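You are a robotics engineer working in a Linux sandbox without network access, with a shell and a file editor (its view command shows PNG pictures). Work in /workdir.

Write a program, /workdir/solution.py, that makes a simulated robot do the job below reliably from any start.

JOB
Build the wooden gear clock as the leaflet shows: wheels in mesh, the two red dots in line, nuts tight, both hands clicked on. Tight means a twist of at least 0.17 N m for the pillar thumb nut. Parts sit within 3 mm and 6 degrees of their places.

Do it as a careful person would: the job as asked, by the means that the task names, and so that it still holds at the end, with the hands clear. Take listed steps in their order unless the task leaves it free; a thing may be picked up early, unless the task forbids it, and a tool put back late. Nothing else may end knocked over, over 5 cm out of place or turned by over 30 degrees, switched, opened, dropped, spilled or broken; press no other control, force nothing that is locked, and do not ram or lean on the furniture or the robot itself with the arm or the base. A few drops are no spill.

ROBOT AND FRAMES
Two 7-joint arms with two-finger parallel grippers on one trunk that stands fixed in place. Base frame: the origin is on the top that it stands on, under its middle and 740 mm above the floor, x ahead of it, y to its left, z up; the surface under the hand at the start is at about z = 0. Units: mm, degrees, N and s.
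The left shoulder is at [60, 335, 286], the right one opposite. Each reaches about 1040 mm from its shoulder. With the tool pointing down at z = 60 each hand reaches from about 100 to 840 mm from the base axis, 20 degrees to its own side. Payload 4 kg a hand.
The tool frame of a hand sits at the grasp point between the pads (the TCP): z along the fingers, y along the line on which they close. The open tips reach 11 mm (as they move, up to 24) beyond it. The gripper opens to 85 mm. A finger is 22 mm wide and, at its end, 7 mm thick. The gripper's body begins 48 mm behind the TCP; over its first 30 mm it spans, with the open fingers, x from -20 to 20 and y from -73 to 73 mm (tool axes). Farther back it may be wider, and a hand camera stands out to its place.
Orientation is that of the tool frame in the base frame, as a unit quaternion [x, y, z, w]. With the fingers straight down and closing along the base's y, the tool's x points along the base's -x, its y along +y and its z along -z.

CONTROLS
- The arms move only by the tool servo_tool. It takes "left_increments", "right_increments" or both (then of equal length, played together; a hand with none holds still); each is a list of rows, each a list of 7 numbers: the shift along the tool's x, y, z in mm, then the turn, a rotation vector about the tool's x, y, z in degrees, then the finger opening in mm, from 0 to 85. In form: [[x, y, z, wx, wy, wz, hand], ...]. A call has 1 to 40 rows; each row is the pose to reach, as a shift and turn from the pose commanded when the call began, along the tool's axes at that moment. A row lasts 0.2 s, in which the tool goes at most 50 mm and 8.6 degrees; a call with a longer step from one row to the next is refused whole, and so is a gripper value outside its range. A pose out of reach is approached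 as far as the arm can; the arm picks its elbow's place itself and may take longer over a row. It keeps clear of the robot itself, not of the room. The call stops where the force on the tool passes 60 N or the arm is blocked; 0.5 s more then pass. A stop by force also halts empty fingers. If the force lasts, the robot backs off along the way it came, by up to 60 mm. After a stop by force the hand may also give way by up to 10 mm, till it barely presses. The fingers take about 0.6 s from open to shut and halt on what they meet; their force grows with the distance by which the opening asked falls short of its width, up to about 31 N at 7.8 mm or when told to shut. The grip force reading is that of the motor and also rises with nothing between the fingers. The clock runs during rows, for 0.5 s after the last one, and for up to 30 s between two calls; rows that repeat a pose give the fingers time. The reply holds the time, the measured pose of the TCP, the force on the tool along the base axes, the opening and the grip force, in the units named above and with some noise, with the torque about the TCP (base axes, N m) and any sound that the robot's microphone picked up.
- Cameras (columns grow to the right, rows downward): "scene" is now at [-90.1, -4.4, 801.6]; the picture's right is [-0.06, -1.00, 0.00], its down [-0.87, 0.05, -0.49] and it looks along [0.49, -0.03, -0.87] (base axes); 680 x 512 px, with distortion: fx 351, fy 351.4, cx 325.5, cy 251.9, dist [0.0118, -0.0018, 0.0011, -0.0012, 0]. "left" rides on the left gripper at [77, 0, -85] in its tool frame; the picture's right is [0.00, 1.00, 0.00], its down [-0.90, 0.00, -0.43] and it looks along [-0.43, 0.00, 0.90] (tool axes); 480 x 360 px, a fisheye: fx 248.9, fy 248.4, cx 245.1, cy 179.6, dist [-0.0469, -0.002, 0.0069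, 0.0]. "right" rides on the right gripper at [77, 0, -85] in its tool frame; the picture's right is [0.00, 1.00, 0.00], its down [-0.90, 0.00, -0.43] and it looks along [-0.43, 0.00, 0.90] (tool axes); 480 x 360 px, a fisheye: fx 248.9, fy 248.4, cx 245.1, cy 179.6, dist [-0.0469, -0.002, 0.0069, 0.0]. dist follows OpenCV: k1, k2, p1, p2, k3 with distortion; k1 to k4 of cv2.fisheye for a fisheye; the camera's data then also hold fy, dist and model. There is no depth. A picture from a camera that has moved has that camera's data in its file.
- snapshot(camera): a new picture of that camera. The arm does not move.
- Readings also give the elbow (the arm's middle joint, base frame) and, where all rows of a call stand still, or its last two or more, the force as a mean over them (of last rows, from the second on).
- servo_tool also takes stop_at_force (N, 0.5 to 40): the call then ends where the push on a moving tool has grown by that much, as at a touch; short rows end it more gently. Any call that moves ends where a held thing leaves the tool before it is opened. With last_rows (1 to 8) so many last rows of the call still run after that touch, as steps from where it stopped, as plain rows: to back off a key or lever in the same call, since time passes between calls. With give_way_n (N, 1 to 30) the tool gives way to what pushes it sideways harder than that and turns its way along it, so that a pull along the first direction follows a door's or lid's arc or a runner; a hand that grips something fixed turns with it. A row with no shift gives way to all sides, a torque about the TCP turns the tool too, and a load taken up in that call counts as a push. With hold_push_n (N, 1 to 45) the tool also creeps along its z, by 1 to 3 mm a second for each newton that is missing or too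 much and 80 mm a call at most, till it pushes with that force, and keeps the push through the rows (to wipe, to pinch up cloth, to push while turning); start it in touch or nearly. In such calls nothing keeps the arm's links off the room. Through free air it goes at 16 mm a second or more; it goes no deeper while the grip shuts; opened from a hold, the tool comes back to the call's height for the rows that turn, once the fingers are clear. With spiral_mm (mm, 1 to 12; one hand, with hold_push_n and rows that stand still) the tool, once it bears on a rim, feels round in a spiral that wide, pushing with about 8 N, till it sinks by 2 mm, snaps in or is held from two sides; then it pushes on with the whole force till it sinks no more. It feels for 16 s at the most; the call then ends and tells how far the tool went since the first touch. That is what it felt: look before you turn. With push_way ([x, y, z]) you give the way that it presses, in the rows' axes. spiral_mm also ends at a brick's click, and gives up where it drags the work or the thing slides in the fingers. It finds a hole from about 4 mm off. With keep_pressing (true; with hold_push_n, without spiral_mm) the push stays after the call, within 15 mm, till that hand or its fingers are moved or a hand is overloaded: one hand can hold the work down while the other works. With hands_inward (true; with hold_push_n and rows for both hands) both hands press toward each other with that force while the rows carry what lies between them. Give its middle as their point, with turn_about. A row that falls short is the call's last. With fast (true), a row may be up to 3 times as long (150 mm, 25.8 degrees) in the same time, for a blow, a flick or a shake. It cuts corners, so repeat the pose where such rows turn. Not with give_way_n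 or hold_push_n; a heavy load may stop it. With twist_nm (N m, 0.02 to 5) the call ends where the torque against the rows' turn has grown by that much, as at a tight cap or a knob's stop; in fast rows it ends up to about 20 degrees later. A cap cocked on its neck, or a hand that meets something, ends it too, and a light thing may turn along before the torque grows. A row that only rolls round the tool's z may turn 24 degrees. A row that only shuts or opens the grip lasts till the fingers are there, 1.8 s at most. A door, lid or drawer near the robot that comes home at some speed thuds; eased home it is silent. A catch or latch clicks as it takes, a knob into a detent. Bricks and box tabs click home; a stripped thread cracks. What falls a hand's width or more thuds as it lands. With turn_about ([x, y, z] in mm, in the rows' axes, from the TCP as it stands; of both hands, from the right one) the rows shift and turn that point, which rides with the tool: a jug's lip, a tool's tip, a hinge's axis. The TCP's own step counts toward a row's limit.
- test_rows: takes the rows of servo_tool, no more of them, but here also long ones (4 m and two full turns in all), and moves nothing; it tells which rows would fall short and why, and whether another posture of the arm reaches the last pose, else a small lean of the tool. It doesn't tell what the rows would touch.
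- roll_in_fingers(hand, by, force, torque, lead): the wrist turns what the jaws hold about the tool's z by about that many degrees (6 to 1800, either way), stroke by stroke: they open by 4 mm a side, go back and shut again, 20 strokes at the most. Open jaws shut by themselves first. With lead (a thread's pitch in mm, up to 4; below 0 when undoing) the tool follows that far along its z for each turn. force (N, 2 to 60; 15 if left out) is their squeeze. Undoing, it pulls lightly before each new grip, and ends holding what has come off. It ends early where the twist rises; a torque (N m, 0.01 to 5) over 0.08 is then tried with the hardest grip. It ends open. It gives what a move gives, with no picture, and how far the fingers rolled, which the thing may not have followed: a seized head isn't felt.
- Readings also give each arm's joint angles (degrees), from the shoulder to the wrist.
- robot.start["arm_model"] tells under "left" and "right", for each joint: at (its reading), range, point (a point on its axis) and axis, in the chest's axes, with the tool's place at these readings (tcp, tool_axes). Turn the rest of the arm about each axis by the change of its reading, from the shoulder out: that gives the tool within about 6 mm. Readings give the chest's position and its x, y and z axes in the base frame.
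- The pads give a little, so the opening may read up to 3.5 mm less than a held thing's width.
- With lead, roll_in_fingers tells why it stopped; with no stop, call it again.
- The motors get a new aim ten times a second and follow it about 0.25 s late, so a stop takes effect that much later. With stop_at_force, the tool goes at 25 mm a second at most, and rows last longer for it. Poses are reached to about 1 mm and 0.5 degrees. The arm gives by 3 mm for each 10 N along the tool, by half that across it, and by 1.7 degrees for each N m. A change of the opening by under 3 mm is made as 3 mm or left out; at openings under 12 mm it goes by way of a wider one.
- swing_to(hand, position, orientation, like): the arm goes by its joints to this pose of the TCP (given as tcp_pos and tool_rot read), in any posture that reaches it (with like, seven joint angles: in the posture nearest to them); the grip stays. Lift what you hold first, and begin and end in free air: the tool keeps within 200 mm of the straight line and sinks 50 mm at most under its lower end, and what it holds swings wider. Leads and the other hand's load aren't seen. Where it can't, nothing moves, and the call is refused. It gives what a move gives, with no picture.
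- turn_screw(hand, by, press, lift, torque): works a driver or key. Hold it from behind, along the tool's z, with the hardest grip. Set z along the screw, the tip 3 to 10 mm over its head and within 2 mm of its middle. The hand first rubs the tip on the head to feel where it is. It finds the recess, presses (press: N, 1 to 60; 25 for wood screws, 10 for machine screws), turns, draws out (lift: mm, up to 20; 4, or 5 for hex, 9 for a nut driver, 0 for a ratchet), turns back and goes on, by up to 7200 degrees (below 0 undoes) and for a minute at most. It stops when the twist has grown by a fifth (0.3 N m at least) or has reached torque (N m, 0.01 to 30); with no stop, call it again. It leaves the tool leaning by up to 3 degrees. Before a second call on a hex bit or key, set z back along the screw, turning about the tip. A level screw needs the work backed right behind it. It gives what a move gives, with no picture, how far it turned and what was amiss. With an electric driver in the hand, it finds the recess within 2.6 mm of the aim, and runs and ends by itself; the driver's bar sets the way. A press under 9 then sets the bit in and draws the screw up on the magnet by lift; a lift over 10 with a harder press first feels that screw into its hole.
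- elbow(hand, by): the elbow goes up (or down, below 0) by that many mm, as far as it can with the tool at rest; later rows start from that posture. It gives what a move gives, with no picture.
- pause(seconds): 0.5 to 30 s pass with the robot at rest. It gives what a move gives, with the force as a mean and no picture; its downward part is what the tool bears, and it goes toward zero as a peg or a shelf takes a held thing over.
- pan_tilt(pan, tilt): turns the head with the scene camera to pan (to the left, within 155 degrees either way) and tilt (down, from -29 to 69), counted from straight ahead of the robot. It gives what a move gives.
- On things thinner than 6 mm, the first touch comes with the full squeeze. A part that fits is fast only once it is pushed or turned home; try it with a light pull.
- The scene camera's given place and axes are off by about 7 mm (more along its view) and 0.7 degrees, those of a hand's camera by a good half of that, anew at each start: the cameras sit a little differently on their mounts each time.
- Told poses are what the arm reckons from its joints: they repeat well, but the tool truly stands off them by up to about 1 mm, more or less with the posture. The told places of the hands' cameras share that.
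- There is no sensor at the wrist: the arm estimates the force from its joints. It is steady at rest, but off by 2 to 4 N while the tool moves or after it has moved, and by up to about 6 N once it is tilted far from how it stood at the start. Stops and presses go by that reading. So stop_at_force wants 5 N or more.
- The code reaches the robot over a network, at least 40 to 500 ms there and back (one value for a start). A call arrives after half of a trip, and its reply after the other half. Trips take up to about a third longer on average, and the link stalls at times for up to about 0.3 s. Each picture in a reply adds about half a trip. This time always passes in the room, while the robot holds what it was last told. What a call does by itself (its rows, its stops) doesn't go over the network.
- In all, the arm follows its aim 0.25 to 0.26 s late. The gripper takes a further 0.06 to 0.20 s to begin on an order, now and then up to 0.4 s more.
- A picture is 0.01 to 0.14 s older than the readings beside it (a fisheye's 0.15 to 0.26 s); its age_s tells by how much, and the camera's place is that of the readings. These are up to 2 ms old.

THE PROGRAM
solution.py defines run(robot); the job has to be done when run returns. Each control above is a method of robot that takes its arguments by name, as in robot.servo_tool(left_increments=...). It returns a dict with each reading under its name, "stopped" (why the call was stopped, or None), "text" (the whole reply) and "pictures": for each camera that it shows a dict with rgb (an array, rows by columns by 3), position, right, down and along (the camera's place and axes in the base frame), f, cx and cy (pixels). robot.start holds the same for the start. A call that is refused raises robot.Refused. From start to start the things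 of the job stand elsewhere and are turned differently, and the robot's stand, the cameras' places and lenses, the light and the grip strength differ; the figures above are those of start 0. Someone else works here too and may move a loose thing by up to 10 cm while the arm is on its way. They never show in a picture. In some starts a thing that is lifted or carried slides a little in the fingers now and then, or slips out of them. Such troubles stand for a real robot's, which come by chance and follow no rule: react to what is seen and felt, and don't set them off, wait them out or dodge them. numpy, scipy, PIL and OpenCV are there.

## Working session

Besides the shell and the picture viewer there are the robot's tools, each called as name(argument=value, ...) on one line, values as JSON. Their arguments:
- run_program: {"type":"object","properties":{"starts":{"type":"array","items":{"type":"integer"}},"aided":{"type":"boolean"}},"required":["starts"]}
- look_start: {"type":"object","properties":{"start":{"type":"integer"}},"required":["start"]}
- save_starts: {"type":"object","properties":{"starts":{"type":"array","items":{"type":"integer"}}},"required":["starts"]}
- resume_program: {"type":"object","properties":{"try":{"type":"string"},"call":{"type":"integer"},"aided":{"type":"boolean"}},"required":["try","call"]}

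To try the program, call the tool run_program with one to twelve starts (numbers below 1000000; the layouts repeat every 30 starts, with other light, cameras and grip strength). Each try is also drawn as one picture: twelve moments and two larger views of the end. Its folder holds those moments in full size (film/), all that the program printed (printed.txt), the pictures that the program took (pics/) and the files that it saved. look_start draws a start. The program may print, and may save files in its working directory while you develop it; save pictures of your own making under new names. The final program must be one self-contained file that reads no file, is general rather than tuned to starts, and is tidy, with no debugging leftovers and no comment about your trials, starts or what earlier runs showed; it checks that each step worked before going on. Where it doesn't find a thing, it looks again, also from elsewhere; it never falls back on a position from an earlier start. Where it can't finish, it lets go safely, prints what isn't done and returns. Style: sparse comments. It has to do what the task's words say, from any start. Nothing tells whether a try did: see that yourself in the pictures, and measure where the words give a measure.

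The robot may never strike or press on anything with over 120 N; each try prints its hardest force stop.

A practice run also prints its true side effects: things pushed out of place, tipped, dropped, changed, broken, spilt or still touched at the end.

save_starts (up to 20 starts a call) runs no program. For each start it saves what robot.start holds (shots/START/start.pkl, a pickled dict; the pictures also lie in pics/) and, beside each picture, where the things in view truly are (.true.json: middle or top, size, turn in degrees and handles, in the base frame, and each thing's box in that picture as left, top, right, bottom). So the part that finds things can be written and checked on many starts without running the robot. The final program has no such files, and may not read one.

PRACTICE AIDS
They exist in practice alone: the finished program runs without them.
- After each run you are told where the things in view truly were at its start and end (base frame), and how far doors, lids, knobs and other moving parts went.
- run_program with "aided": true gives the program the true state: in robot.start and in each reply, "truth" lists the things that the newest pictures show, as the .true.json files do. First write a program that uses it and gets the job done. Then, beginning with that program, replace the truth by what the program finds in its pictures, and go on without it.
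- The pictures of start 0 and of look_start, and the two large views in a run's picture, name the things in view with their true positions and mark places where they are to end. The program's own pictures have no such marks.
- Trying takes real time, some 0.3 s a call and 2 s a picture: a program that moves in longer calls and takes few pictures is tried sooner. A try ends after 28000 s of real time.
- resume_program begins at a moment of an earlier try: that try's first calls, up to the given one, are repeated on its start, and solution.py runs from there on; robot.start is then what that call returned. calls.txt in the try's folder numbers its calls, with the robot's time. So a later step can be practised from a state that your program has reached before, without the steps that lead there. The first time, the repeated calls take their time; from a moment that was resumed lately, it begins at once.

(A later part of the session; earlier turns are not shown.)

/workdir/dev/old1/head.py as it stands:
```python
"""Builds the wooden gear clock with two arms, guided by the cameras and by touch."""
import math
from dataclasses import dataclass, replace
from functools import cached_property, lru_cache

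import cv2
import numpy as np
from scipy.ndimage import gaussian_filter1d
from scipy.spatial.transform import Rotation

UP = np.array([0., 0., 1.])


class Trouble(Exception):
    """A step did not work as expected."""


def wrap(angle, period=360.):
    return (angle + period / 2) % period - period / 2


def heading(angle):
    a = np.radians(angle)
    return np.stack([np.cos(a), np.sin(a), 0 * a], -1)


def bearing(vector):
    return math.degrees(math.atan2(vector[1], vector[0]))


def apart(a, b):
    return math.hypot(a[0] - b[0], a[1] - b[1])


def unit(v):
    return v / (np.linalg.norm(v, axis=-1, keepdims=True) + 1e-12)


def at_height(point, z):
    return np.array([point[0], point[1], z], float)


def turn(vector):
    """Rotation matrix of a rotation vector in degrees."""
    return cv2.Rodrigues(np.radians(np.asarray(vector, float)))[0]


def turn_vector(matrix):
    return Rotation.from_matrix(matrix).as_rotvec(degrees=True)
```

```bash
cd /workdir/dev; ls -la; wc -l head.py shapes.py vision.py motion.py grips.py task.py dbg.py mk.py
```

```text
total 380
drwxr-xr-x 5 agent agent  4096 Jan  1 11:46 .
drwxr-xr-x 8 agent agent  4096 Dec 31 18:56 ..
-rw-r--r-- 1 agent agent  2021 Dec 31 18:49 ba.py
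drwxr-xr-x 2 agent agent  4096 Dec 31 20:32 bak
-rw-r--r-- 1 agent agent  3376 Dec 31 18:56 base.py
-rw-r--r-- 1 agent agent  5676 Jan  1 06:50 dbg.py
-rw-r--r-- 1 agent agent   314 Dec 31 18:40 e1.py
-rw-r--r-- 1 agent agent  1008 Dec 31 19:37 e10.py
-rw-r--r-- 1 agent agent  1608 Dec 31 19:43 e11.py
-rw-r--r-- 1 agent agent  1830 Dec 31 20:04 e12.py
-rw-r--r-- 1 agent agent  1478 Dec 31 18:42 e2.py
-rw-r--r-- 1 agent agent  1668 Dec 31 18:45 e3.py
-rw-r--r-- 1 agent agent  1611 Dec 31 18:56 e4.py
-rw-r--r-- 1 agent agent   736 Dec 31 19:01 e5.py
-rw-r--r-- 1 agent agent   724 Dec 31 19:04 e6.py
-rw-r--r-- 1 agent agent   475 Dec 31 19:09 e7.py
-rw-r--r-- 1 agent agent   729 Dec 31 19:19 e8.py
-rw-r--r-- 1 agent agent   601 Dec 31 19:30 e9.py
-rw-r--r-- 1 agent agent   317 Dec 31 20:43 ed.py
-rw-r--r-- 1 agent agent  2620 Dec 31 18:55 geo.py
-rw-r--r-- 1 agent agent  6432 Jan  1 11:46 grips.py
-rw-r--r-- 1 agent agent   176 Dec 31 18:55 he0_left.npy
-rw-r--r-- 1 agent agent   176 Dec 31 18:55 he0_right.npy
-rw-r--r-- 1 agent agent  1295 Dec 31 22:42 head.py
-rw-r--r-- 1 agent agent  2051 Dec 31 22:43 lint.py
-rw-r--r-- 1 agent agent   935 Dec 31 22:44 lying.pkl
-rw-r--r-- 1 agent agent  1155 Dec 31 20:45 mk.py
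-rw-r--r-- 1 agent agent 11588 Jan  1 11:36 motion.py
-rw-r--r-- 1 agent agent  3130 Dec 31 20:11 ms.pkl
-rw-r--r-- 1 agent agent  3975 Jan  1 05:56 off.py
drwxr-xr-x 2 agent agent  4096 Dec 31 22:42 old1
-rw-r--r-- 1 agent agent  1062 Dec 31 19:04 pp.py
-rw-r--r-- 1 agent agent   661 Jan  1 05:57 rs.py
-rw-r--r-- 1 agent agent 11574 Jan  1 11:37 shapes.py
-rw-r--r-- 1 agent agent   679 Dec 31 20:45 sheet.py
-rw-r--r-- 1 agent agent   502 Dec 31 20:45 shown.py
-rw-r--r-- 1 agent agent   724 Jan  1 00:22 sm.py
-rw-r--r-- 1 agent agent   903 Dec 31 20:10 t1.py
-rw-r--r-- 1 agent agent  1445 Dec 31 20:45 t10.py
-rw-r--r-- 1 agent agent   849 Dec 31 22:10 t11.py
-rw-r--r-- 1 agent agent   660 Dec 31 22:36 t12.py
-rw-r--r-- 1 agent agent   875 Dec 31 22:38 t13.py
-rw-r--r-- 1 agent agent  1502 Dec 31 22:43 t14.py
-rw-r--r-- 1 agent agent   727 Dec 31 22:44 t15.py
-rw-r--r-- 1 agent agent  1216 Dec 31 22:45 t16.py
-rw-r--r-- 1 agent agent  1117 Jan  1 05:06 t17.py
-rw-r--r-- 1 agent agent   453 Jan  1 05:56 t18.py
-rw-r--r-- 1 agent agent  1370 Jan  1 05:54 t19.py
-rw-r--r-- 1 agent agent  1177 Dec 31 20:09 t2.py
-rw-r--r-- 1 agent agent   657 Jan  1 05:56 t20.py
-rw-r--r-- 1 agent agent   451 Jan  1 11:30 t21.py
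-rw-r--r-- 1 agent agent   631 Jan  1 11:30 t22.py
-rw-r--r-- 1 agent agent   836 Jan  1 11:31 t23.py
-rw-r--r-- 1 agent agent   380 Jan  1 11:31 t24.py
-rw-r--r-- 1 agent agent   871 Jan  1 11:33 t25.py
-rw-r--r-- 1 agent agent  1536 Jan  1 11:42 t26.py
-rw-r--r-- 1 agent agent   657 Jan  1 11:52 t27.py
-rw-r--r-- 1 agent agent  1446 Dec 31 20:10 t3.py
-rw-r--r-- 1 agent agent  1224 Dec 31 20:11 t4.py
-rw-r--r-- 1 agent agent  2338 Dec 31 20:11 t5.py
-rw-r--r-- 1 agent agent  1175 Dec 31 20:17 t6.py
-rw-r--r-- 1 agent agent  2585 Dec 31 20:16 t7.py
-rw-r--r-- 1 agent agent  1107 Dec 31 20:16 t8.py
-rw-r--r-- 1 agent agent   996 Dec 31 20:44 t9.py
-rw-r--r-- 1 agent agent 35743 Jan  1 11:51 task.py
-rw-r--r-- 1 agent agent 26937 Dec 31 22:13 task_v1.py
-rw-r--r-- 1 agent agent  3062 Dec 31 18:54 tl.py
drwxr-xr-x 2 agent agent  4096 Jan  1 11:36 v030
-rw-r--r-- 1 agent agent 19744 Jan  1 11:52 vision.py
-rw-r--r-- 1 agent agent  1106 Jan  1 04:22 x1.py
-rw-r--r-- 1 agent agent  1601 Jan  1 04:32 x2.py
   57 head.py
  236 shapes.py
  391 vision.py
  230 motion.py
  136 grips.py
  678 task.py
  124 dbg.py
   22 mk.py
 1874 total
```

```bash
cd /workdir/dev; cat head.py shapes.py
```

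```text
"""Builds the wooden gear clock with two arms, guided by the cameras and by touch."""
import math
from contextlib import suppress
from dataclasses import dataclass, replace
from functools import cached_property, lru_cache
from itertools import product

import cv2
import numpy as np
from scipy.ndimage import gaussian_filter1d
from scipy.spatial.transform import Rotation

UP = np.array([0., 0., 1.])


class Trouble(Exception):
    """A step did not work as expected."""


class OutOfReach(Trouble):
    """The arm has no way to the pose that is needed."""


def wrap(angle, period=360.):
    return (angle + period / 2) % period - period / 2


def heading(angle):
    a = np.radians(angle)
    return np.stack([np.cos(a), np.sin(a), 0 * a], -1)


def bearing(vector):
    return math.degrees(math.atan2(vector[1], vector[0]))


def apart(a, b):
    return math.hypot(a[0] - b[0], a[1] - b[1])


def unit(v):
    return v / (np.linalg.norm(v, axis=-1, keepdims=True) + 1e-12)


def at_height(point, z):
    return np.array([point[0], point[1], z], float)


def turn(vector):
    """Rotation matrix of a rotation vector in degrees."""
    return cv2.Rodrigues(np.radians(np.asarray(vector, float)))[0]


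def turn_vector(matrix):
    return Rotation.from_matrix(matrix).as_rotvec(degrees=True)




# ---------------------------------------------------------------- the parts

def circle(radius, z, centre=(0., 0.)):
    """Points on an edge, each with the stretch of edge that it stands for."""
    n = int(np.clip(radius * 4, 16, 160))
    angles = np.arange(n) * 360 / n
    return np.hstack([heading(angles) * radius + [*centre, z], heading(angles + 90) * 2 * np.pi * radius / n])


def segment(a, b):
    a, b = np.array(a, float), np.array(b, float)
    n = max(2, round(np.linalg.norm(b - a) / 1.5))
    return np.hstack([a + np.outer((np.arange(n) + .5) / n, b - a), np.tile((b - a) / n, (n, 1))])


@dataclass(frozen=True)
class Drum:
    radius: float
    low: float
    high: float
    bore: float = 0.
    centre: tuple = (0., 0.)
    smooth: bool = True


@dataclass(eq=False)
class Shape:
    """A part as drums about upright axes, with its foot at z = 0 and any pointer or dot along x."""
    name: str
    drums: list
    rims: list          # (radius, z) of the round edges about its axis
    marks: list = ()    # the edges that show how it is turned
    period: float = 0.  # the turn after which the marks repeat
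    skin: list = ()     # (material, radius, z) of bands on its surface
    floors: tuple = ()  # heights at which it may rest
    grip: tuple = ()    # the width between the pads and the lowest that the finger tips may go
    tint: tuple = ()    # for a part that may lie on its side: weights of log red, green and blue that make it stand out
    dot: tuple = ()     # the middle of its red dot

    def __post_init__(self):
        self.edges = np.vstack([circle(*rim) for rim in self.rims] + list(self.marks))
        self.radius = max(d.radius for d in self.drums)
        self.height = max(d.high for d in self.drums)
        self.lying_tilt = 90 if len(self.drums) == 1 else 101


@dataclass(eq=False)
class Part:
    shape: Shape
    pos: np.ndarray
    axes: np.ndarray
    score: float = 0.
    oriented: bool = False  # where both ends look alike: whether it is known which is the top

    @property
    def spin(self):
        return bearing(self.axes[:, 0])

    @property
    def tilt(self):
        return math.degrees(math.acos(np.clip(self.axes[2, 2], -1, 1)))

    @property
    def stands(self):
        return self.tilt < (40 if self.shape.tint else 70)

    @property
    def middle(self):
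        return self.point([0, 0, self.shape.height / 2])

    @property
    def bottom(self):
        lean = math.sin(math.radians(self.tilt))
        return min(self.point(UP * z)[2] - d.radius * lean for d in self.shape.drums for z in (d.low, d.high))

    def point(self, local):
        return self.pos + np.asarray(local, float) @ self.axes.T

    def moved(self, shift, twist=(0, 0, 0)):
        """Shifted, and turned about its middle."""
        spin = turn(twist)
        return replace(self, pos=self.middle + shift + spin @ (self.pos - self.middle), axes=spin @ self.axes)

    def upended(self):
        return self.moved(0, self.axes[:, 0] * 180)

    def swung(self, pivot, angle):
        """Turned about the upright line through `pivot`."""
        spin = turn(UP * angle)
        return replace(self, pos=pivot + spin @ (self.pos - pivot), axes=spin @ self.axes)

    def within(self, pos, axes):
        """The part as seen from the frame at `pos` with these axes."""
        return replace(self, pos=(self.pos - pos) @ axes, axes=axes.T @ self.axes)

    def carried(self, pos, axes):
        """The reverse of `within`."""
        return replace(self, pos=pos + axes @ self.pos, axes=axes @ self.axes)

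    def distance(self, points):
        """How far the points are from the part's drums; below 0 inside."""
        local = (np.atleast_2d(points) - self.pos) @ self.axes
        gaps = []
        for drum in self.shape.drums:
            radial = np.hypot(*(local[:, :2] - drum.centre).T)
            across = np.maximum(radial - drum.radius, drum.bore - radial if drum.bore else -np.inf)
            gaps.append(np.maximum(across, np.maximum(drum.low - local[:, 2], local[:, 2] - drum.high)))
        return np.min(gaps, axis=0)

    def holds(self, point):
        return self.distance(point)[0] < 2

    def hides(self, points, eye):
        points, eye = (points - self.pos) @ self.axes, (eye - self.pos) @ self.axes
        way = eye - points
        way[:, 2] += 1e-9
        hidden = np.zeros(len(points), bool)
        for drum in self.shape.drums:
            ends = np.sort((np.array([drum.low + .1, drum.high - .1]) - points[:, 2:]) / way[:, 2:], axis=1).clip(0, 1)
            off = points[:, :2] - drum.centre
            closest = np.clip(-(off * way[:, :2]).sum(1) / ((way[:, :2] ** 2).sum(1) + 1e-9), *ends.T)
            radii = np.linalg.norm(off[:, None] + np.c_[ends, closest][..., None] * way[:, None, :2], axis=2)
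            hidden |= (ends[:, 1] > ends[:, 0]) & (radii.min(1) < drum.radius - .1) & (radii.max(1) > drum.bore + .1)
        return hidden

    def outline(self, eye):
        """The edges and the flanks of the drums as seen from `eye`."""
        pieces, local = [self.shape.edges], (eye - self.pos) @ self.axes
        for drum in self.shape.drums:
            away = apart(local, drum.centre)
            if drum.smooth and drum.high - drum.low > 4 and away > drum.radius * 1.2:
                for side in (-1, 1):
                    angle = bearing(local[:2] - drum.centre) + side * math.degrees(math.acos(drum.radius / away))
                    flank = heading(angle)[:2] * drum.radius + drum.centre
                    pieces.append(segment([*flank, drum.low], [*flank, drum.high]))
        edges = np.vstack(pieces)
        return self.point(edges[:, :3]), edges[:, 3:] @ self.axes.T


def upright(shape, pos, spin=0.):
    return Part(shape, np.array(pos, float), turn([0, 0, spin]))


def core(part):
    return replace(part, shape=replace(part.shape, marks=())) if part.shape.marks else part


def spokes(count, inner, outer, width, z, end_width=None):
    """Both sides of evenly spread teeth, spokes or pointers."""
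    ends = np.array([[inner, width / 2, z], [outer, (end_width or width) / 2, z]])
    return [segment(*(ends * [1, side, 1]) @ turn([0, 0, k * 360 / count]).T)
            for k in range(count) for side in (-1, 1)]


# Ranges of log(red / green), log(green / blue) and log brightness against the picture's median.
BRASS = (-.15, .3), (.34, 2), (-2, 2)
COPPER = (.25, .7), (.05, .45), (-2, 1)
MAPLE = (-.1, .13), (.07, .32), (-.4, 2)
WALNUT = (.08, .5), (0, .3), (-2, 1)
BLACK = (-.08, .08), (-.1, .13), (-3, -.1)
YELLOW, RED = (.2, .8, -1), (1, -.9, -.1)

PLATE_TOP, RING_TOP = 31., 61.
DOT = heading(0.) * 66
HOLE = heading(135.) * 60
STUDS = [heading(angle) * 92.5 for angle in (-45., 75., -165.)]

PLATE = Shape('back plate',
              [Drum(112, 15, 31, smooth=False), Drum(9, 31, 32.5), Drum(4.65, 32.5, 67)]
              + [Drum(3, 31, 69, centre=tuple(stud[:2])) for stud in STUDS],
              [(112, 31), (9, 32.5), (4.65, 32.5), (4.65, 67)],
              marks=[circle(5, 31, DOT[:2]), circle(5, 31, HOLE[:2])]
              + [circle(*rim, stud[:2]) for stud in STUDS for rim in ((3, 31), (2.6, 69.3))],
              period=360, skin=[(WALNUT, 72, 31.1), (WALNUT, 109, 31.1)], floors=(0,), dot=(DOT[0], 0, 31.1))
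CANNON = Shape('cannon pinion', [Drum(17.5, 0, 8.5, smooth=False), Drum(7.7, 8.5, 45), Drum(7, 45, 52)],
               [(4.4, 52), (7, 52)], marks=spokes(10, 12, 16, 3.8, 8.5), period=36,
               skin=[(COPPER, 10, 8.6), (COPPER, 7.8, 22), (COPPER, 7.8, 38)],
               floors=(0, 12, 18, 31), grip=(15.4, 24), tint=RED)
PIN = Shape('arbor pin', [Drum(4.65, .4, 8), Drum(9, 8, 9.8), Drum(4.65, 9.8, 35.4)],
            [(4.6, 35.4), (9, 9.6), (4.65, 9.8), (4.6, .4)],
            skin=[(BRASS, 4.7, 17), (BRASS, 4.7, 29), (BRASS, 6.5, 9.9)],
            floors=(0, 13, 31), grip=(9.3, 13), tint=YELLOW)
MINUTE_WHEEL = Shape('minute wheel', [Drum(47.5, 0, 8.2, smooth=False), Drum(15, 8.2, 20.2, smooth=False)],
                     [(32.8, 8.3), (4.9, 20.3)], marks=spokes(30, 42.5, 46, 4.4, 8.3) + spokes(5, 19, 31, 9, 8.3),
                     period=72, skin=[(MAPLE, 37, 8.3), (COPPER, 7.5, 20.3)], floors=(0, 12, 20, 31), grip=(29, 10))
PINION = Shape('minute pinion', MINUTE_WHEEL.drums, [], marks=spokes(8, 9.5, 13, 3.6, 20.3), period=45)
HOUR_WHEEL = Shape('hour wheel', [Drum(50.5, 0, 8.2, smooth=False), Drum(12.35, 8.2, 29), Drum(11.25, 29, 35)],
                   [(35.8, 8.3), (18.3, 8.3), (12.35, 8.6), (12.2, 29), (11.25, 35), (8.15, 35)],
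                   marks=spokes(32, 45.5, 49, 4.4, 8.3) + spokes(4, 20, 34, 9, 8.3), period=90,
                   skin=[(MAPLE, 40, 8.3)], floors=(0, 12, 20, 31), grip=(24, 12))
PILLAR = Shape('ring pillar', [Drum(8.6, 0, 24)], [(8.6, 24), (3.4, 24), (8.6, 0), (3.4, 0)],
               skin=[(COPPER, 6, 24), (COPPER, 6, 0), (COPPER, 8.7, 12)],
               floors=(0, 13.5, 31), grip=(17.2, 7), tint=RED)
RING = Shape('chapter ring', [Drum(104.9, 0, 6, bore=79.8, smooth=False)], [(104.9, 6), (79.8, 6)],
             marks=[circle(7, 6, (92.5, 0))] + [circle(3.5, 6, s[:2]) for s in STUDS], period=360,
             skin=[(MAPLE, 84, 6)], floors=(0, 12, 20), grip=(25.1, -4), dot=(92.5, 0, 6.1))
NUT = Shape('thumb nut', [Drum(10.8, 0, 11)], [(10.85, 11), (3, 11), (10.75, 0), (3, 0)],
            skin=[(BRASS, 7, 11), (BRASS, 7, 0), (BRASS, 10.9, 5.5)],
            floors=(0, 13.5, 31, 61), grip=(21.2, 2), tint=YELLOW)
SHORT_HAND = Shape('short hand', [Drum(15.5, 0, 6)], [(15.5, 6), (11, 6), (15.5, .3)],
                   marks=spokes(1, 16, 58, 10, 6, end_width=2), period=360,
                   skin=[(BLACK, 13.2, 6)], floors=(0, 12, 20, 31, 50, 61), grip=(31, .7))
LONG_HAND = Shape('long hand', [Drum(11.5, 0, 6)], [(11.4, 6), (6.9, 6), (11.5, .3)],
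                  marks=spokes(1, 12, 85, 8, 6, end_width=2), period=360,
                  skin=[(BLACK, 9.2, 6)], floors=(0, 12, 20, 31, 50, 61), grip=(22.5, .7))
POINTERS = SHORT_HAND, LONG_HAND
PAD_EDGES = [([11, 49.45, -22], [11, 49.45, 4]), ([11, 44.27, -23], [11, 44.27, 4]),
             ([11, 45, -26.65], [11, 49, -26.65]), ([11, 44, 7.45], [11, 48, 7.45]),
             ([-8, 42.6, 10.43], [6, 42.6, 10.43]), ([-11, 42.83, -15], [-11, 42.83, 6])]
PADS = Shape('open finger pads', [Drum(0, 0, 0)], [],
             [segment(*np.multiply(ends, [1, side, 1])) for ends in PAD_EDGES for side in (1, -1)])


def joined(parts):
    """The plate with the parts that sit on it, given in its frame, as one shape."""
    drums, marks = list(PLATE.drums), list(PLATE.marks)
    for part in parts:
        x, y, z = part.pos
        drums += [replace(d, low=d.low + z, high=d.high + z, centre=(x, y)) for d in part.shape.drums]
        edges = (part if part.shape is RING else core(part)).shape.edges
        marks.append(np.hstack([part.point(edges[:, :3]), edges[:, 3:] @ part.axes.T]))
    return replace(PLATE, drums=drums, marks=marks)


def around(shape, centre):
    """The shape with only those edges that lie near the upright line through `centre`."""
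    near = np.hypot(*(shape.edges[:, :2] - centre[:2]).T) < 12.4
    drums = [replace(d, smooth=d.smooth and d.radius < 12.4 and apart(d.centre, centre) < 1) for d in shape.drums]
    return replace(shape, drums=drums, rims=[], marks=[shape.edges[near]])


def either_way_up(part):
    """The part, and the same upended where it lies on its side with no telling which end is the top."""
    return [part, part.upended()] if part.shape in (PILLAR, NUT) and not (part.oriented or part.stands) else [part]
```

```bash
cd /workdir/dev; cat task.py | head -520
```

```text
# ---------------------------------------------------------------- the job

@dataclass(eq=False)
class Seat(Part):
    """A part where it belongs, in the frame of the plate."""
    depth: float = 0.   # how far it slides from the first touch to its seat; 0 for a mere rest
    period: float = 0.  # the turn after which it fits again; 0 if it fits anyhow
    mate: Shape = None  # the pinion that it has to mesh with


def seat_of(shape, spot, z, spin=0., **traits):
    return Seat(shape, at_height(spot, z), turn(UP * spin), **traits)


CENTRE = np.zeros(3)
SEATS = [seat_of(CANNON, CENTRE, 33, depth=34),
         seat_of(PIN, HOLE, 23, depth=8),
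         seat_of(MINUTE_WHEEL, HOLE, 33, depth=25.5, period=360 / 30, mate=CANNON),
         seat_of(HOUR_WHEEL, CENTRE, 42, depth=43, period=360 / 32, mate=PINION),
         *[seat_of(PILLAR, stud, 31, depth=38.5) for stud in STUDS],
         seat_of(RING, CENTRE, 55, depth=14.5, period=360),
         *[seat_of(NUT, stud, 66.5, depth=3.1) for stud in STUDS],
         seat_of(SHORT_HAND, CENTRE, 72, 55, depth=5, period=360),
         seat_of(LONG_HAND, CENTRE, 80, -60, depth=5, period=360)]
BAYS = (15., 255.)
THREAD = 6 * 360.  # how far a nut turns from the tip of its stud till it meets the ring
TIGHT = .25
SPARE = 10.
ATTEMPTS = 6


@dataclass
class Plan:
    cost: float
    part: Part
    pose: Pose
    target: Seat


def overlap(a, b):
    twins = a.shape is b.shape and apart(a.middle, b.middle) < 1.5 * a.shape.radius
    return twins or a.holds(b.middle) or b.holds(a.middle)


def on_seat(goal, picture):
    """The best fit of a part anywhere on its way down to the goal."""
    shape, pictures = goal.shape, [picture]
    part = Part(shape, goal.pos + UP * goal.depth / 2, goal.axes)
    part = replace(slide(core(part), pictures, goal.depth / 2 + 7, .5, ways=UP[None]), shape=shape)
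    if shape.period:
        part = spun(part, pictures, reach=40 if shape in POINTERS else 180)
    lean = 2 * (shape.radius > 40)
    return rated(refine(part, pictures, (.3, .3, 2, lean, lean, 2)), pictures)


def carrying_height(held):
    return max(SAFE_HEIGHT, 100 + math.hypot(held.pos[0], held.pos[2]))


class Job:
    def __init__(self, robot):
        self.robot = robot
        self.hands = Hand(robot, 'left'), Hand(robot, 'right')
        self.hand = self.hands[0]
        self.plate = None
        self.levels = {}
        self.todo = list(SEATS)
        self.built = []
        self.loose = []
        self.last_seen = None
        self.failed_grips = []
        self.way_back = None
        self.offered = False  # whether the part in hand has been tried on its seat
        self.wound = False    # whether the nut has been turned on its stud since

    @property
    def clock(self):
        """The plate with all that has been put on it."""
        return replace(self.plate, shape=joined(self.built))

    def goal(self, seat):
        return seat.carried(self.plate.pos, self.plate.axes)

    def others(self, part):
        near = [other for other in self.loose if apart(other.pos, part.pos) < 180 and other.score > .3]
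        return [self.clock] + [other for other in near if other is not part and not overlap(other, part)]

    def use(self, hand):
        """Makes way for this hand, and takes heights as its arm reckons them."""
        self.hand = hand
        self.hands[hand is self.hands[0]].park()
        if hand.side in self.levels:
            self.plate = replace(self.plate, pos=at_height(self.plate.pos, self.levels[hand.side]))

    # ------------------------------------------------------------ finding things

    def sweep(self, hand, x=300., distance=310., ys=(430, 290, 150, 10, -130)):
        self.use(hand)
        pictures = []
        for y in ys:
            with suppress(OutOfReach):
                pictures.append(hand.view(np.array([x, hand.sign * y, 20.]), distance, 0, hand.sign * 90))
        return pictures

    def find_plate(self, pictures):
        hand = self.hand
        for x in (300., 200., 400., None):
            found = standing(joined(self.built), pictures, [hand.load] if hand.held else []) if pictures else []
            log('plate?', [(p.pos, p.spin, p.score) for p in found[:2]])  #DBG
            for plate in sorted(found, key=lambda p: -p.score):
                if plate.score > SURE and marks_match(plate, nearest_views(pictures, plate.middle)) > .2:
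                    self.plate = upright(PLATE, at_height(plate.pos, self.levels.get(hand.side, plate.pos[2])), plate.spin)
                    return
            pictures = self.sweep(hand, x, ys=(150, 10, -130)) if x else ()
        raise Trouble('the back plate is not to be seen')

    def track_plate(self, picture, others=(), spot=None):
        """Fits the whole clock to the picture, and then the edges round the spot; False if it is not there."""
        pictures = [picture]
        shifted = slide(self.clock, pictures, 6, 1, others)
        clock, turned = [refine(guess, pictures, (3, 3, 0, 0, 0, 2), others, reaches=(5, 3, 2, 1.5))
                         for guess in (shifted, spun(shifted, pictures, others, reach=16))]
        clock = turned if turned.score > clock.score + .03 else clock
        log('   plate', clock.pos - self.plate.pos, wrap(clock.spin - self.plate.spin), clock.score, err(clock))  #DBG
        if clock.score < SURE:
            return False
        if spot is not None:
            near = replace(clock, shape=around(clock.shape, spot))
            near = refine(near, pictures, (.7, .7, 0, 0, 0, 0), others, reaches=(2, 1.5))
            log('   near', near.pos - clock.pos, near.score); show('seat', picture, [near], others, near.point(at_height(spot, 50)))  #DBG
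            clock = near if near.score > .3 else clock
        self.plate = replace(clock, shape=PLATE)
        return True

    def calibrate(self, hand):
        """Sweeps this side of the table and learns how the camera sits on the hand."""
        for _ in range(3):
            pictures = self.sweep(hand)
            for picture in pictures:
                hand.mount = np.zeros(6)
                if seat_camera(picture) > .65:
                    break
            self.find_plate(pictures)
            top = self.plate.point(PLATE_TOP * UP)
            views = [hand.view(top, 215, 12, bearing(top - hand.shoulder) + hand.sign * way, lean)
                     for way, lean in ((130, 0), (220, 0), (130, 10), (45, -20))]
            views += nearest_views(pictures, top, 2)
            plate = refine(self.plate, views, [5, 5, 5, .3, .3, 3], reaches=(7, 5, 3, 2, 1.5, 1.5), mount_slack=MOUNT_SLACK)
            log('calibrated', hand.side, hand.mount, plate.pos, plate.spin, plate.tilt, [match(plate, [view])[0] for view in views], err(plate))  #DBG
            if all(match(plate, [view])[0] > SURE for view in views):
                self.plate = upright(PLATE, plate.pos, plate.spin)
                self.levels[hand.side] = plate.pos[2]
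                return pictures
        raise Trouble(f'the {hand.side} camera does not agree with the arm')

    def lacking(self, shape, least=0.):
        return sum(seat.shape is shape for seat in self.todo) - sum(p.shape is shape and p.score > least for p in self.loose)

    def take_stock(self, sweeps, shapes):
        """Adds what the pictures show of these shapes to the loose parts; gives the less likely finds."""
        found = list(self.loose)
        for search in (standing, fallen):
            others = [self.clock] + [part for part in self.loose if part.score > .45]
            for shape in shapes:
                if search is standing or self.lacking(shape, .45) > 0:
                    found += [part for pictures in sweeps if pictures for part in search(shape, pictures, others)]
            self.loose, spare = [], []
            for part in sorted(found, key=lambda p: -p.score):
                if part.score > .25 and not any(overlap(part, other) for other in [self.clock, *self.loose]):
                    (self.loose if self.lacking(part.shape) > 0 else spare).append(part)
        for part in [p for p in self.loose + spare[:3] if p.shape in shapes]: log('   stock' if part in self.loose else '   spare', part.shape.name, part.middle, part.tilt, part.score, err(part))  #DBG
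        return spare

    def survey(self):
        for hand in self.hands:
            hand.park()
        sweeps = [self.calibrate(hand) for hand in self.hands]
        self.take_stock(sweeps, list(dict.fromkeys(seat.shape for seat in self.todo)))

    def guesses(self, shape):
        """Places where a part of this shape may be, looking further and further for it."""
        def known():
            return sorted((part for part in self.loose if part.shape is shape), key=lambda part: -part.score)

        def seen_in(pictures):
            spare = self.take_stock([pictures], [shape])
            return known() + [part for part in spare if part.shape is shape][:1]

        yield from known()
        spot = at_height(self.plate.pos if self.last_seen is None else self.last_seen, 20)
        hands = sorted(self.hands, key=lambda hand: apart(spot, hand.shoulder) - 200 * (hand is self.hand))
        self.use(hands[0])
        with suppress(OutOfReach):
            yield from seen_in([hands[0].view(spot, 250, slant) for slant in (-5, 22)])
        for x, distance, ys in ((300., 310., (430, 290, 150, 10)), (170., 230., (520, 410, 300, 190, 80, -30)),
                                (400., 230., (520, 410, 300, 190, 80, -30))):
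            for hand in hands:
                yield from seen_in(self.sweep(hand, x, distance, ys))

    def inspect(self, hand, guess):
        """The best fit of the part in two close pictures of where it is thought to be, and the first of them."""
        self.use(hand)
        shape, others = guess.shape, self.others(guess)
        distance, slants = (260, (4, 18)) if shape is RING else (180, (-3, 27))
        pictures = [hand.view(guess.middle, distance, slant) for slant in slants]
        fits = [level_or_leaning(guess, pictures, others)]
        if shape.tint and (fits[0].score < PLAIN or not guess.stands):
            fits.append(lying(shape, pictures, guess.middle, pictures[0].eye, others))
        if max(fit.score for fit in fits) < PLAIN:
            about = [level_or_leaning(fit, pictures, others) for fit in standing(shape, pictures, others)[:3]]
            about += fallen(shape, pictures, others + [fit for fit in fits + about if fit.score > SURE])
            fits += [fit for fit in about if not overlap(fit, self.clock)]
        part = max(fits, key=lambda fit: fit.score)
        if guess.oriented and overlap(part, guess) and abs(part.axes[:, 2] @ guess.axes[:, 2]) > .7:
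            part = replace(part if part.axes[:, 2] @ guess.axes[:, 2] > 0 else part.upended(), oriented=True)
        log('inspected', hand.side, part.shape.name, part.pos, part.tilt, part.spin, part.score, [f.score for f in fits], err(part))  #DBG
        for picture in pictures: show('inspect', picture, [part], others, prior=guess)  #DBG
        return part, pictures[0]

    def find(self, seat):
        """A close look at a part for this seat, with the hand that is best placed to take it."""
        for guess in self.guesses(seat.shape):
            for _ in range(3):
                hand = min(self.hands, key=lambda hand: self.effort(hand, guess, seat))
                self.loose = [other for other in self.loose if not (other.shape is seat.shape and overlap(other, guess))]
                try:
                    part, picture = self.inspect(hand, guess)
                except OutOfReach:
                    break
                if max(part.score, guess.score) > SURE:
                    self.last_seen = (part if part.score > SURE else guess).middle
                if part.score < .3:
                    break
                if apart(part.middle, guess.middle) < 25 and part.stands == guess.stands:
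                    if part.score < SURE:
                        break
                    return part, picture
                guess = part
        raise Trouble('it is not to be seen')

    # ------------------------------------------------------------ planning

    def room(self, pose, parts):
        return clearance(pose, pose.width + SPARE, parts, self.plate.pos[0] + 170)

    def rests(self, shape):
        """Flat places between the studs where a part can be set down and gripped anew."""
        if shape is RING:
            return []
        radius, z = (92.5, RING_TOP) if any(part.shape is RING for part in self.built) else (80, PLATE_TOP)
        period = 360 if shape.period == 360 else 0
        return [seat_of(shape, heading(bay) * radius, z, bay + side, period=period)
                for bay in BAYS for side in ((90, -90) if period else (0,))]

    def turnings(self, shape):
        """Rests for a part on its side, turned so that it can be stood up from there."""
        rests, options = self.rests(shape), []
        for rest, angle in product(rests, range(0, 360, 30)):
            laid = Seat(shape, rest.pos, turn(UP * angle) @ turn([0, shape.lying_tilt, 0]), oriented=True, period=360)
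            laid = laid.moved(rest.pos - at_height(laid.middle, laid.bottom))
            costs = [plan.cost for hand in self.hands for plan in self.grips(hand, self.goal(laid), rests)]
            options += [(min(costs), laid)] if costs else []
        return [laid for _, laid in sorted(options, key=lambda option: option[0])]

    def placings(self, hand, held, seat):
        """Tool poses that seat the held part, those that need little turning first."""
        goal = self.goal(seat)
        others = self.others(goal)
        for swing in [0] if seat.period == 360 else sorted(range(-180, 180, 15), key=abs):
            pose = pose_for(held, goal, hand.yaw + swing, seat.period)
            if pose.pitch > (25 if seat.depth else 62) or pose.pitch < (-25 if seat.depth else -68):
                return
            pose.yaw = hand.turned_for(pose.pos, pose.yaw)
            places = pose.pos, peek_place(pose, carrying_height(held))
            if all(hand.reaches(place, pose.yaw + play, pose.pitch) for place in places for play in (-8, 8)):
                lift, width = 0 if seat.depth else 4.5, seat.shape.grip[0] if seat.stands else 2 * seat.shape.radius
                if self.room(replace(pose, pos=pose.pos + UP * lift, width=width), others) > max(2., lift):
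                    yield pose

    def grips(self, hand, part, targets, picture=None):
        """The best plan, or with a picture the best few, by which this hand takes the part to one of the targets."""
        others, plans = self.others(part), []
        ways = [(cost, twin, pose) for twin in either_way_up(part) for cost, pose in grips_on(twin)]
        if part.shape is PIN and not any(target.stands for target in targets):
            ways += [(cost, part, pose) for cost, pose in flange_grips(part)]
        for cost, twin, pose in sorted(ways, key=lambda way: way[0]):
            if len(plans) >= (40 if picture else 1):
                break
            pose.yaw = hand.turned_for(pose.pos, pose.yaw)
            if not all(hand.reaches(pose.pos + UP * lift, pose.yaw, pose.pitch, pose.roll) for lift in (0, 50)):
                continue
            room, held = self.room(pose, others), in_grip(twin, pose.pos, pose.axes)
            target = room > 1 and next((target for target in targets if any(self.placings(hand, held, target))), None)
            if not target:
                continue
            cost += abs(pose.yaw - hand.yaw) / 25 + 3 * max(0., 5 - room) + .4 * max(0., pose.pitch)
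            cost += sum(40 for side, yaw in self.failed_grips if side == hand.side and abs(wrap(yaw - pose.yaw, 180)) < 25)
            if picture:
                cost += 40 * clutter(twin, pose, pose.width + SPARE, picture)
                cost += 8 * (not hand.reaches(peek_place(pose, SAFE_HEIGHT), pose.yaw, pose.pitch, pose.roll))
            plans.append(Plan(cost, twin, pose, target))
        return sorted(plans, key=lambda plan: plan.cost)

    def plans(self, hand, part, seat, picture=None):
        """Ways to the seat; then to a rest for a better grip; then to a rest from which it can be stood up."""
        for stage in (0, 1) if part.stands else (1, 2):
            targets = [seat] if stage == 0 else self.rests(part.shape) if stage == 1 else self.turnings(part.shape)
            for plan in self.grips(hand, part, targets, picture):
                yield replace(plan, cost=plan.cost + 120 * stage)

    def effort(self, hand, part, seat):
        cost = next((plan.cost for plan in self.plans(hand, part, seat)), 900)
        refusals = sum(side == hand.side for side, _ in self.failed_grips)
        return cost + apart(part.pos, hand.shoulder) / 12 + 30 * refusals

    # ------------------------------------------------------------ taking and setting down

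    def take(self, part, seat, picture):
        """Grips and lifts the part; gives the seat or rest that it is to go to."""
        hand = self.hand
        for plan in self.plans(hand, part, seat, picture):
            pose = plan.pose
            way = pose.yaw, pose.pitch, SAFE_HEIGHT, pose.roll
            if hand.can_travel(pose.pos, *way):
                break
        else:
            self.loose.append(part)
            self.failed_grips += [(hand.side, 0.), (hand.side, 90.)]
            raise Trouble(f'the {hand.side} hand cannot get at it')
        log('grip', hand.side, plan.cost, pose.pos, pose.yaw, pose.pitch, pose.roll, pose.width, 'to seat' if plan.target is seat else 'to rest T%.0f' % plan.target.tilt)  #DBG
        part, width, others, pictures = plan.part, pose.width, self.others(part), []
        peek, hover = peek_place(pose, SAFE_HEIGHT), pose.backed_off(35)
        can_peek = hand.reaches(peek, pose.yaw, pose.pitch, pose.roll) and hand.can_travel(peek, *way)
        for place in (peek, hover) if can_peek else (hover,):
            hand.travel(place, *way, gap=width + SPARE)
            pictures.append(hand.look())
        seen = slide(part, pictures, 2, 1, others, np.eye(3)[:2 + can_peek])
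        seen = rated(refine(seen, pictures, (2, 2, 2 if can_peek else .3, 0, 0, 1), others), pictures, others)
        log('hover', seen.pos - part.pos, seen.score, err(seen)); [show('hover', p, [seen], others, prior=part) for p in pictures]  #DBG
        if rated(seen, pictures[-1:], others).score < .28:
            raise Trouble('it is no longer where it was')
        pose.pos = pose.pos + seen.pos - part.pos
        hand.line(pose.pos, pose.axes, step=4, stop_at_force=8)
        self.failed_grips.append((hand.side, pose.yaw))
        if hand.stopped and hand.pos[2] > pose.pos[2] + 4:
            raise Trouble('the fingers came down on something')
        hand.set_gap(max(0., width - 9))
        log('closed', hand.gap, hand.pos - pose.pos, hand.force, 'J', np.round(hand.joints).astype(int).tolist())  #DBG
        if abs(hand.gap - width) > 3.5:
            raise Trouble('the fingers did not close on it')
        self.failed_grips.pop()
        hand.held, hand.held_gap, self.way_back = in_grip(seen, hand.pos, hand.axes), hand.gap, pose
        self.check_grip(hand.look(), fresh=True)
        hand.shift(UP * 25, step=5)
        return plan.target

    def check_grip(self, picture, fresh=False):
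        """Follows how the part has rolled between the closing pads, and makes sure that it has not slid since."""
        hand, pictures = self.hand, [picture]
        part, wide = hand.load, hand.held.shape.radius > 40
        if not wide:
            offsets = np.arange(-12, 12.1, .5)
            scores = np.max([match(core(part), pictures, np.outer(offsets, hand.axes[:, 0]) + side * hand.axes[:, 1], .6)
                             for side in (-.7, 0, .7)], axis=0)
            near = np.where(abs(offsets) <= (4.5 if fresh else 1.5), scores, 0)
            log('   offset', offsets[scores.argmax()], scores.max(), near.max(), scores[24])  #DBG
            if scores.max() > max(.28, 1.4 * near.max()):
                show('held', picture, [part], prior=part); log('   slid', err(part))  #DBG
                raise Trouble('it has slid in the fingers')
            if fresh and near.max() > max(SURE, 1.15 * scores[offsets == 0][0]):
                part = part.moved(offsets[near.argmax()] * hand.axes[:, 0])
        if part.shape.period and part.shape is not RING:
            part = spun(part, pictures, reach=24)
        fit = refine(part, pictures, (wide / 2, wide / 2, 0, wide, wide, 3), frame=hand.axes, reaches=(4, 3, 2, 1.5))
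        log('in hand', hand.held.pos, (fit.pos - hand.load.pos) @ hand.axes, turn_vector(fit.axes @ hand.load.axes.T) @ hand.axes, fit.score, err(fit)); show('held', picture, [fit], prior=part)  #DBG
        if wide and fit.score < SURE:
            raise Trouble('it has slid in the fingers')
        hand.held = fit.within(hand.pos, hand.axes) if part.shape.period else part.within(hand.pos, hand.axes)

    def carry(self, seat):
        """Brings the held part just over its seat or rest, with a look at the plate on the way; gives the pose there."""
        hand = self.hand
        for _ in range(3):
            height = carrying_height(hand.held)
            for pose in self.placings(hand, hand.held, seat):
                if all(hand.can_travel(p, pose.yaw, pose.pitch, height) for p in (peek_place(pose, height), pose.pos)):
                    break
            else:
                self.failed_grips.append((hand.side, self.way_back.yaw))
                raise OutOfReach('it cannot be seated as it lies in the fingers')
            hand.travel(peek_place(pose, height), pose.yaw, pose.pitch, height)
            picture = hand.look()
            if seat.depth:
                self.check_grip(picture)
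            if not self.track_plate(picture, [hand.load], seat.pos if seat.depth and seat.shape is not RING else None):
                self.find_plate([picture])
                continue
            pose = pose_for(hand.held, self.goal(seat), pose.yaw, seat.period)
            if not hand.reaches(pose.pos, pose.yaw, pose.pitch):
                continue
            over = pose.pos + UP * (seat.depth + 4 if seat.depth else 14)
            hand.line(at_height(over, max(over[2], height)), pose.axes)
            hand.line(over, pose.axes, step=10)
            if not seat.depth:
                return pose
            picture, plate = hand.look(), self.plate
            self.check_grip(picture)
            if self.track_plate(picture, [hand.load]) and apart(plate.pos, self.plate.pos) < 3:
                self.plate = self.plate if seat.shape is RING else plate
                return pose_for(hand.held, self.goal(seat), pose.yaw, seat.period)
        raise Trouble('its seat cannot be made out')

    def insert(self, seat):
        """Lowers the held part onto its seat, and stirs it home where it catches."""
        def rise():
            log('   rise', hand.load.pos - goal.pos, hand.force, bool(hand.stopped))  #DBG
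            return hand.load.pos[2] - goal.pos[2]

        hand, pose = self.hand, self.carry(seat)
        goal, self.offered, self.wound = self.goal(seat), True, False
        hand.line(pose.pos + UP * (seat.depth + 3), pose.axes, step=5)
        hand.line(pose.pos - UP * 2.5, step=1.3, stop_at_force=6)
        first = rise()
        for radius in (1.2, 1.9, 2.6, 3.3):
            if (height := rise()) < max(min(2.5, seat.depth - 1.9), first - seat.depth + 1.1):
                return
            hand.stir(pose, 1.2 if height < seat.depth - 4 else radius, goal.pos, seat.period / 2 if seat.mate else 0)
        if rise() > max(2.5, seat.depth - 1.5):
            raise Trouble('it does not go onto its seat')

    def set_down(self, rest):
        hand, pose = self.hand, self.carry(rest)
        hand.line(pose.pos - 8 * UP, step=1.2, stop_at_force=5)
        log('set down', hand.load.pos - self.goal(rest).pos, hand.force, bool(hand.stopped), pose.yaw, pose.pitch)  #DBG
        goal = self.goal(rest)
        self.loose.append(Part(goal.shape, goal.pos, goal.axes, 1., hand.held.oriented))
        self.last_seen = goal.middle
        self.let_go()

    def let_go(self):
        """Opens the fingers a little and draws them up."""
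        hand = self.hand
        if hand.opening < hand.gap + 3:
            hand.set_gap(min(85., hand.gap + SPARE))
        if hand.pos[2] < SAFE_HEIGHT + 8:
            hand.line(at_height(hand.aim[0], SAFE_HEIGHT + 12), step=12)

    def put_away(self):
        """Empties the hand: onto a rest, or else back where the part was taken from."""
        hand = self.hand
        for rest in self.rests(hand.held.shape) if hand.held else ():
            with suppress(Trouble):
                if hand.held and any(self.placings(hand, hand.held, rest)):
                    return self.set_down(rest)
        with suppress(Trouble):
            if hand.held:
                pose = self.way_back
                hand.travel(pose.pos + 20 * UP, pose.yaw, pose.pitch, carrying_height(hand.held), pose.roll)
                hand.line(pose.pos - 6 * UP, step=1.5, stop_at_force=6)
                self.loose.append(replace(hand.load, score=1.))
        self.last_seen = hand.pos
        self.let_go()

    def bring(self, seat):
        """Puts a part onto the seat, by way of a rest where it has to be gripped anew."""
        for _ in range(4):
            part, picture = self.find(seat)
            try:
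                target = self.take(part, seat, picture)
                if target is seat:
                    self.forget_sounds()
                    self.insert(seat)
                    self.last_seen = self.goal(seat).pos
                    return self.let_go()
                self.set_down(target)
            except Trouble as trouble:  #DBG
                log('   oops', trouble)  #DBG
                self.put_away()  #DBG
                raise  #DBG
            except Trouble:
                self.put_away()
                raise
        raise Trouble('no grip on it suits its seat')

    # ------------------------------------------------------------ checking and fastening

    def seated(self, seat):
        """The part as it sits on its seat, or None; in doubt it is looked at from other sides."""
        hand, shape, fits = self.hand, seat.shape, []
        angle = dict(distance=240, slant=12) if shape is RING else dict(distance=150, slant=30, lean=20 * (shape is NUT))
        for swing in (0, 70, -140):
            picture = hand.view(self.goal(seat).middle, yaw=hand.yaw + swing, **angle)
            if not self.track_plate(picture, [self.goal(seat)]):
                self.find_plate([picture])
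                continue
            part = on_seat(self.goal(seat), picture)
            if shape is NUT and not self.wound and self.thread_left(part) < 2.5:
                # A nut that has slid down its stud unturned is upside down.
                part = replace(part.upended(), oriented=True)
            fits.append(part)
            log('seated?', part.pos - self.goal(seat).pos, part.tilt, wrap(part.spin - self.goal(seat).spin), part.score, err(part)); show('seated', picture, [part])  #DBG
            if part.score > SURE and self.is_home(part, seat):
                return part
        return max((fit for fit in fits if fit.score > .25), key=lambda fit: fit.score, default=None)

    def thread_left(self, nut):
        return nut.pos[2] - self.plate.pos[2] - RING_TOP

    def is_home(self, part, seat):
        goal = self.goal(seat)
        turned = seat.period == 360 and abs(wrap(part.spin - goal.spin)) > 6
        return part.pos[2] < goal.pos[2] + 3 and part.tilt < 3 and not turned

    def set_mesh(self, seat):
        """Chooses the wheel's turn so that its teeth drop between those of the pinion."""
        below = next(part for part in self.built if part.shape.drums is seat.mate.drums)
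        for _ in range(3):
            pictures = [self.hand.view(self.goal(below).middle, 160, 8)]
            if self.track_plate(pictures[0]):
                break
```

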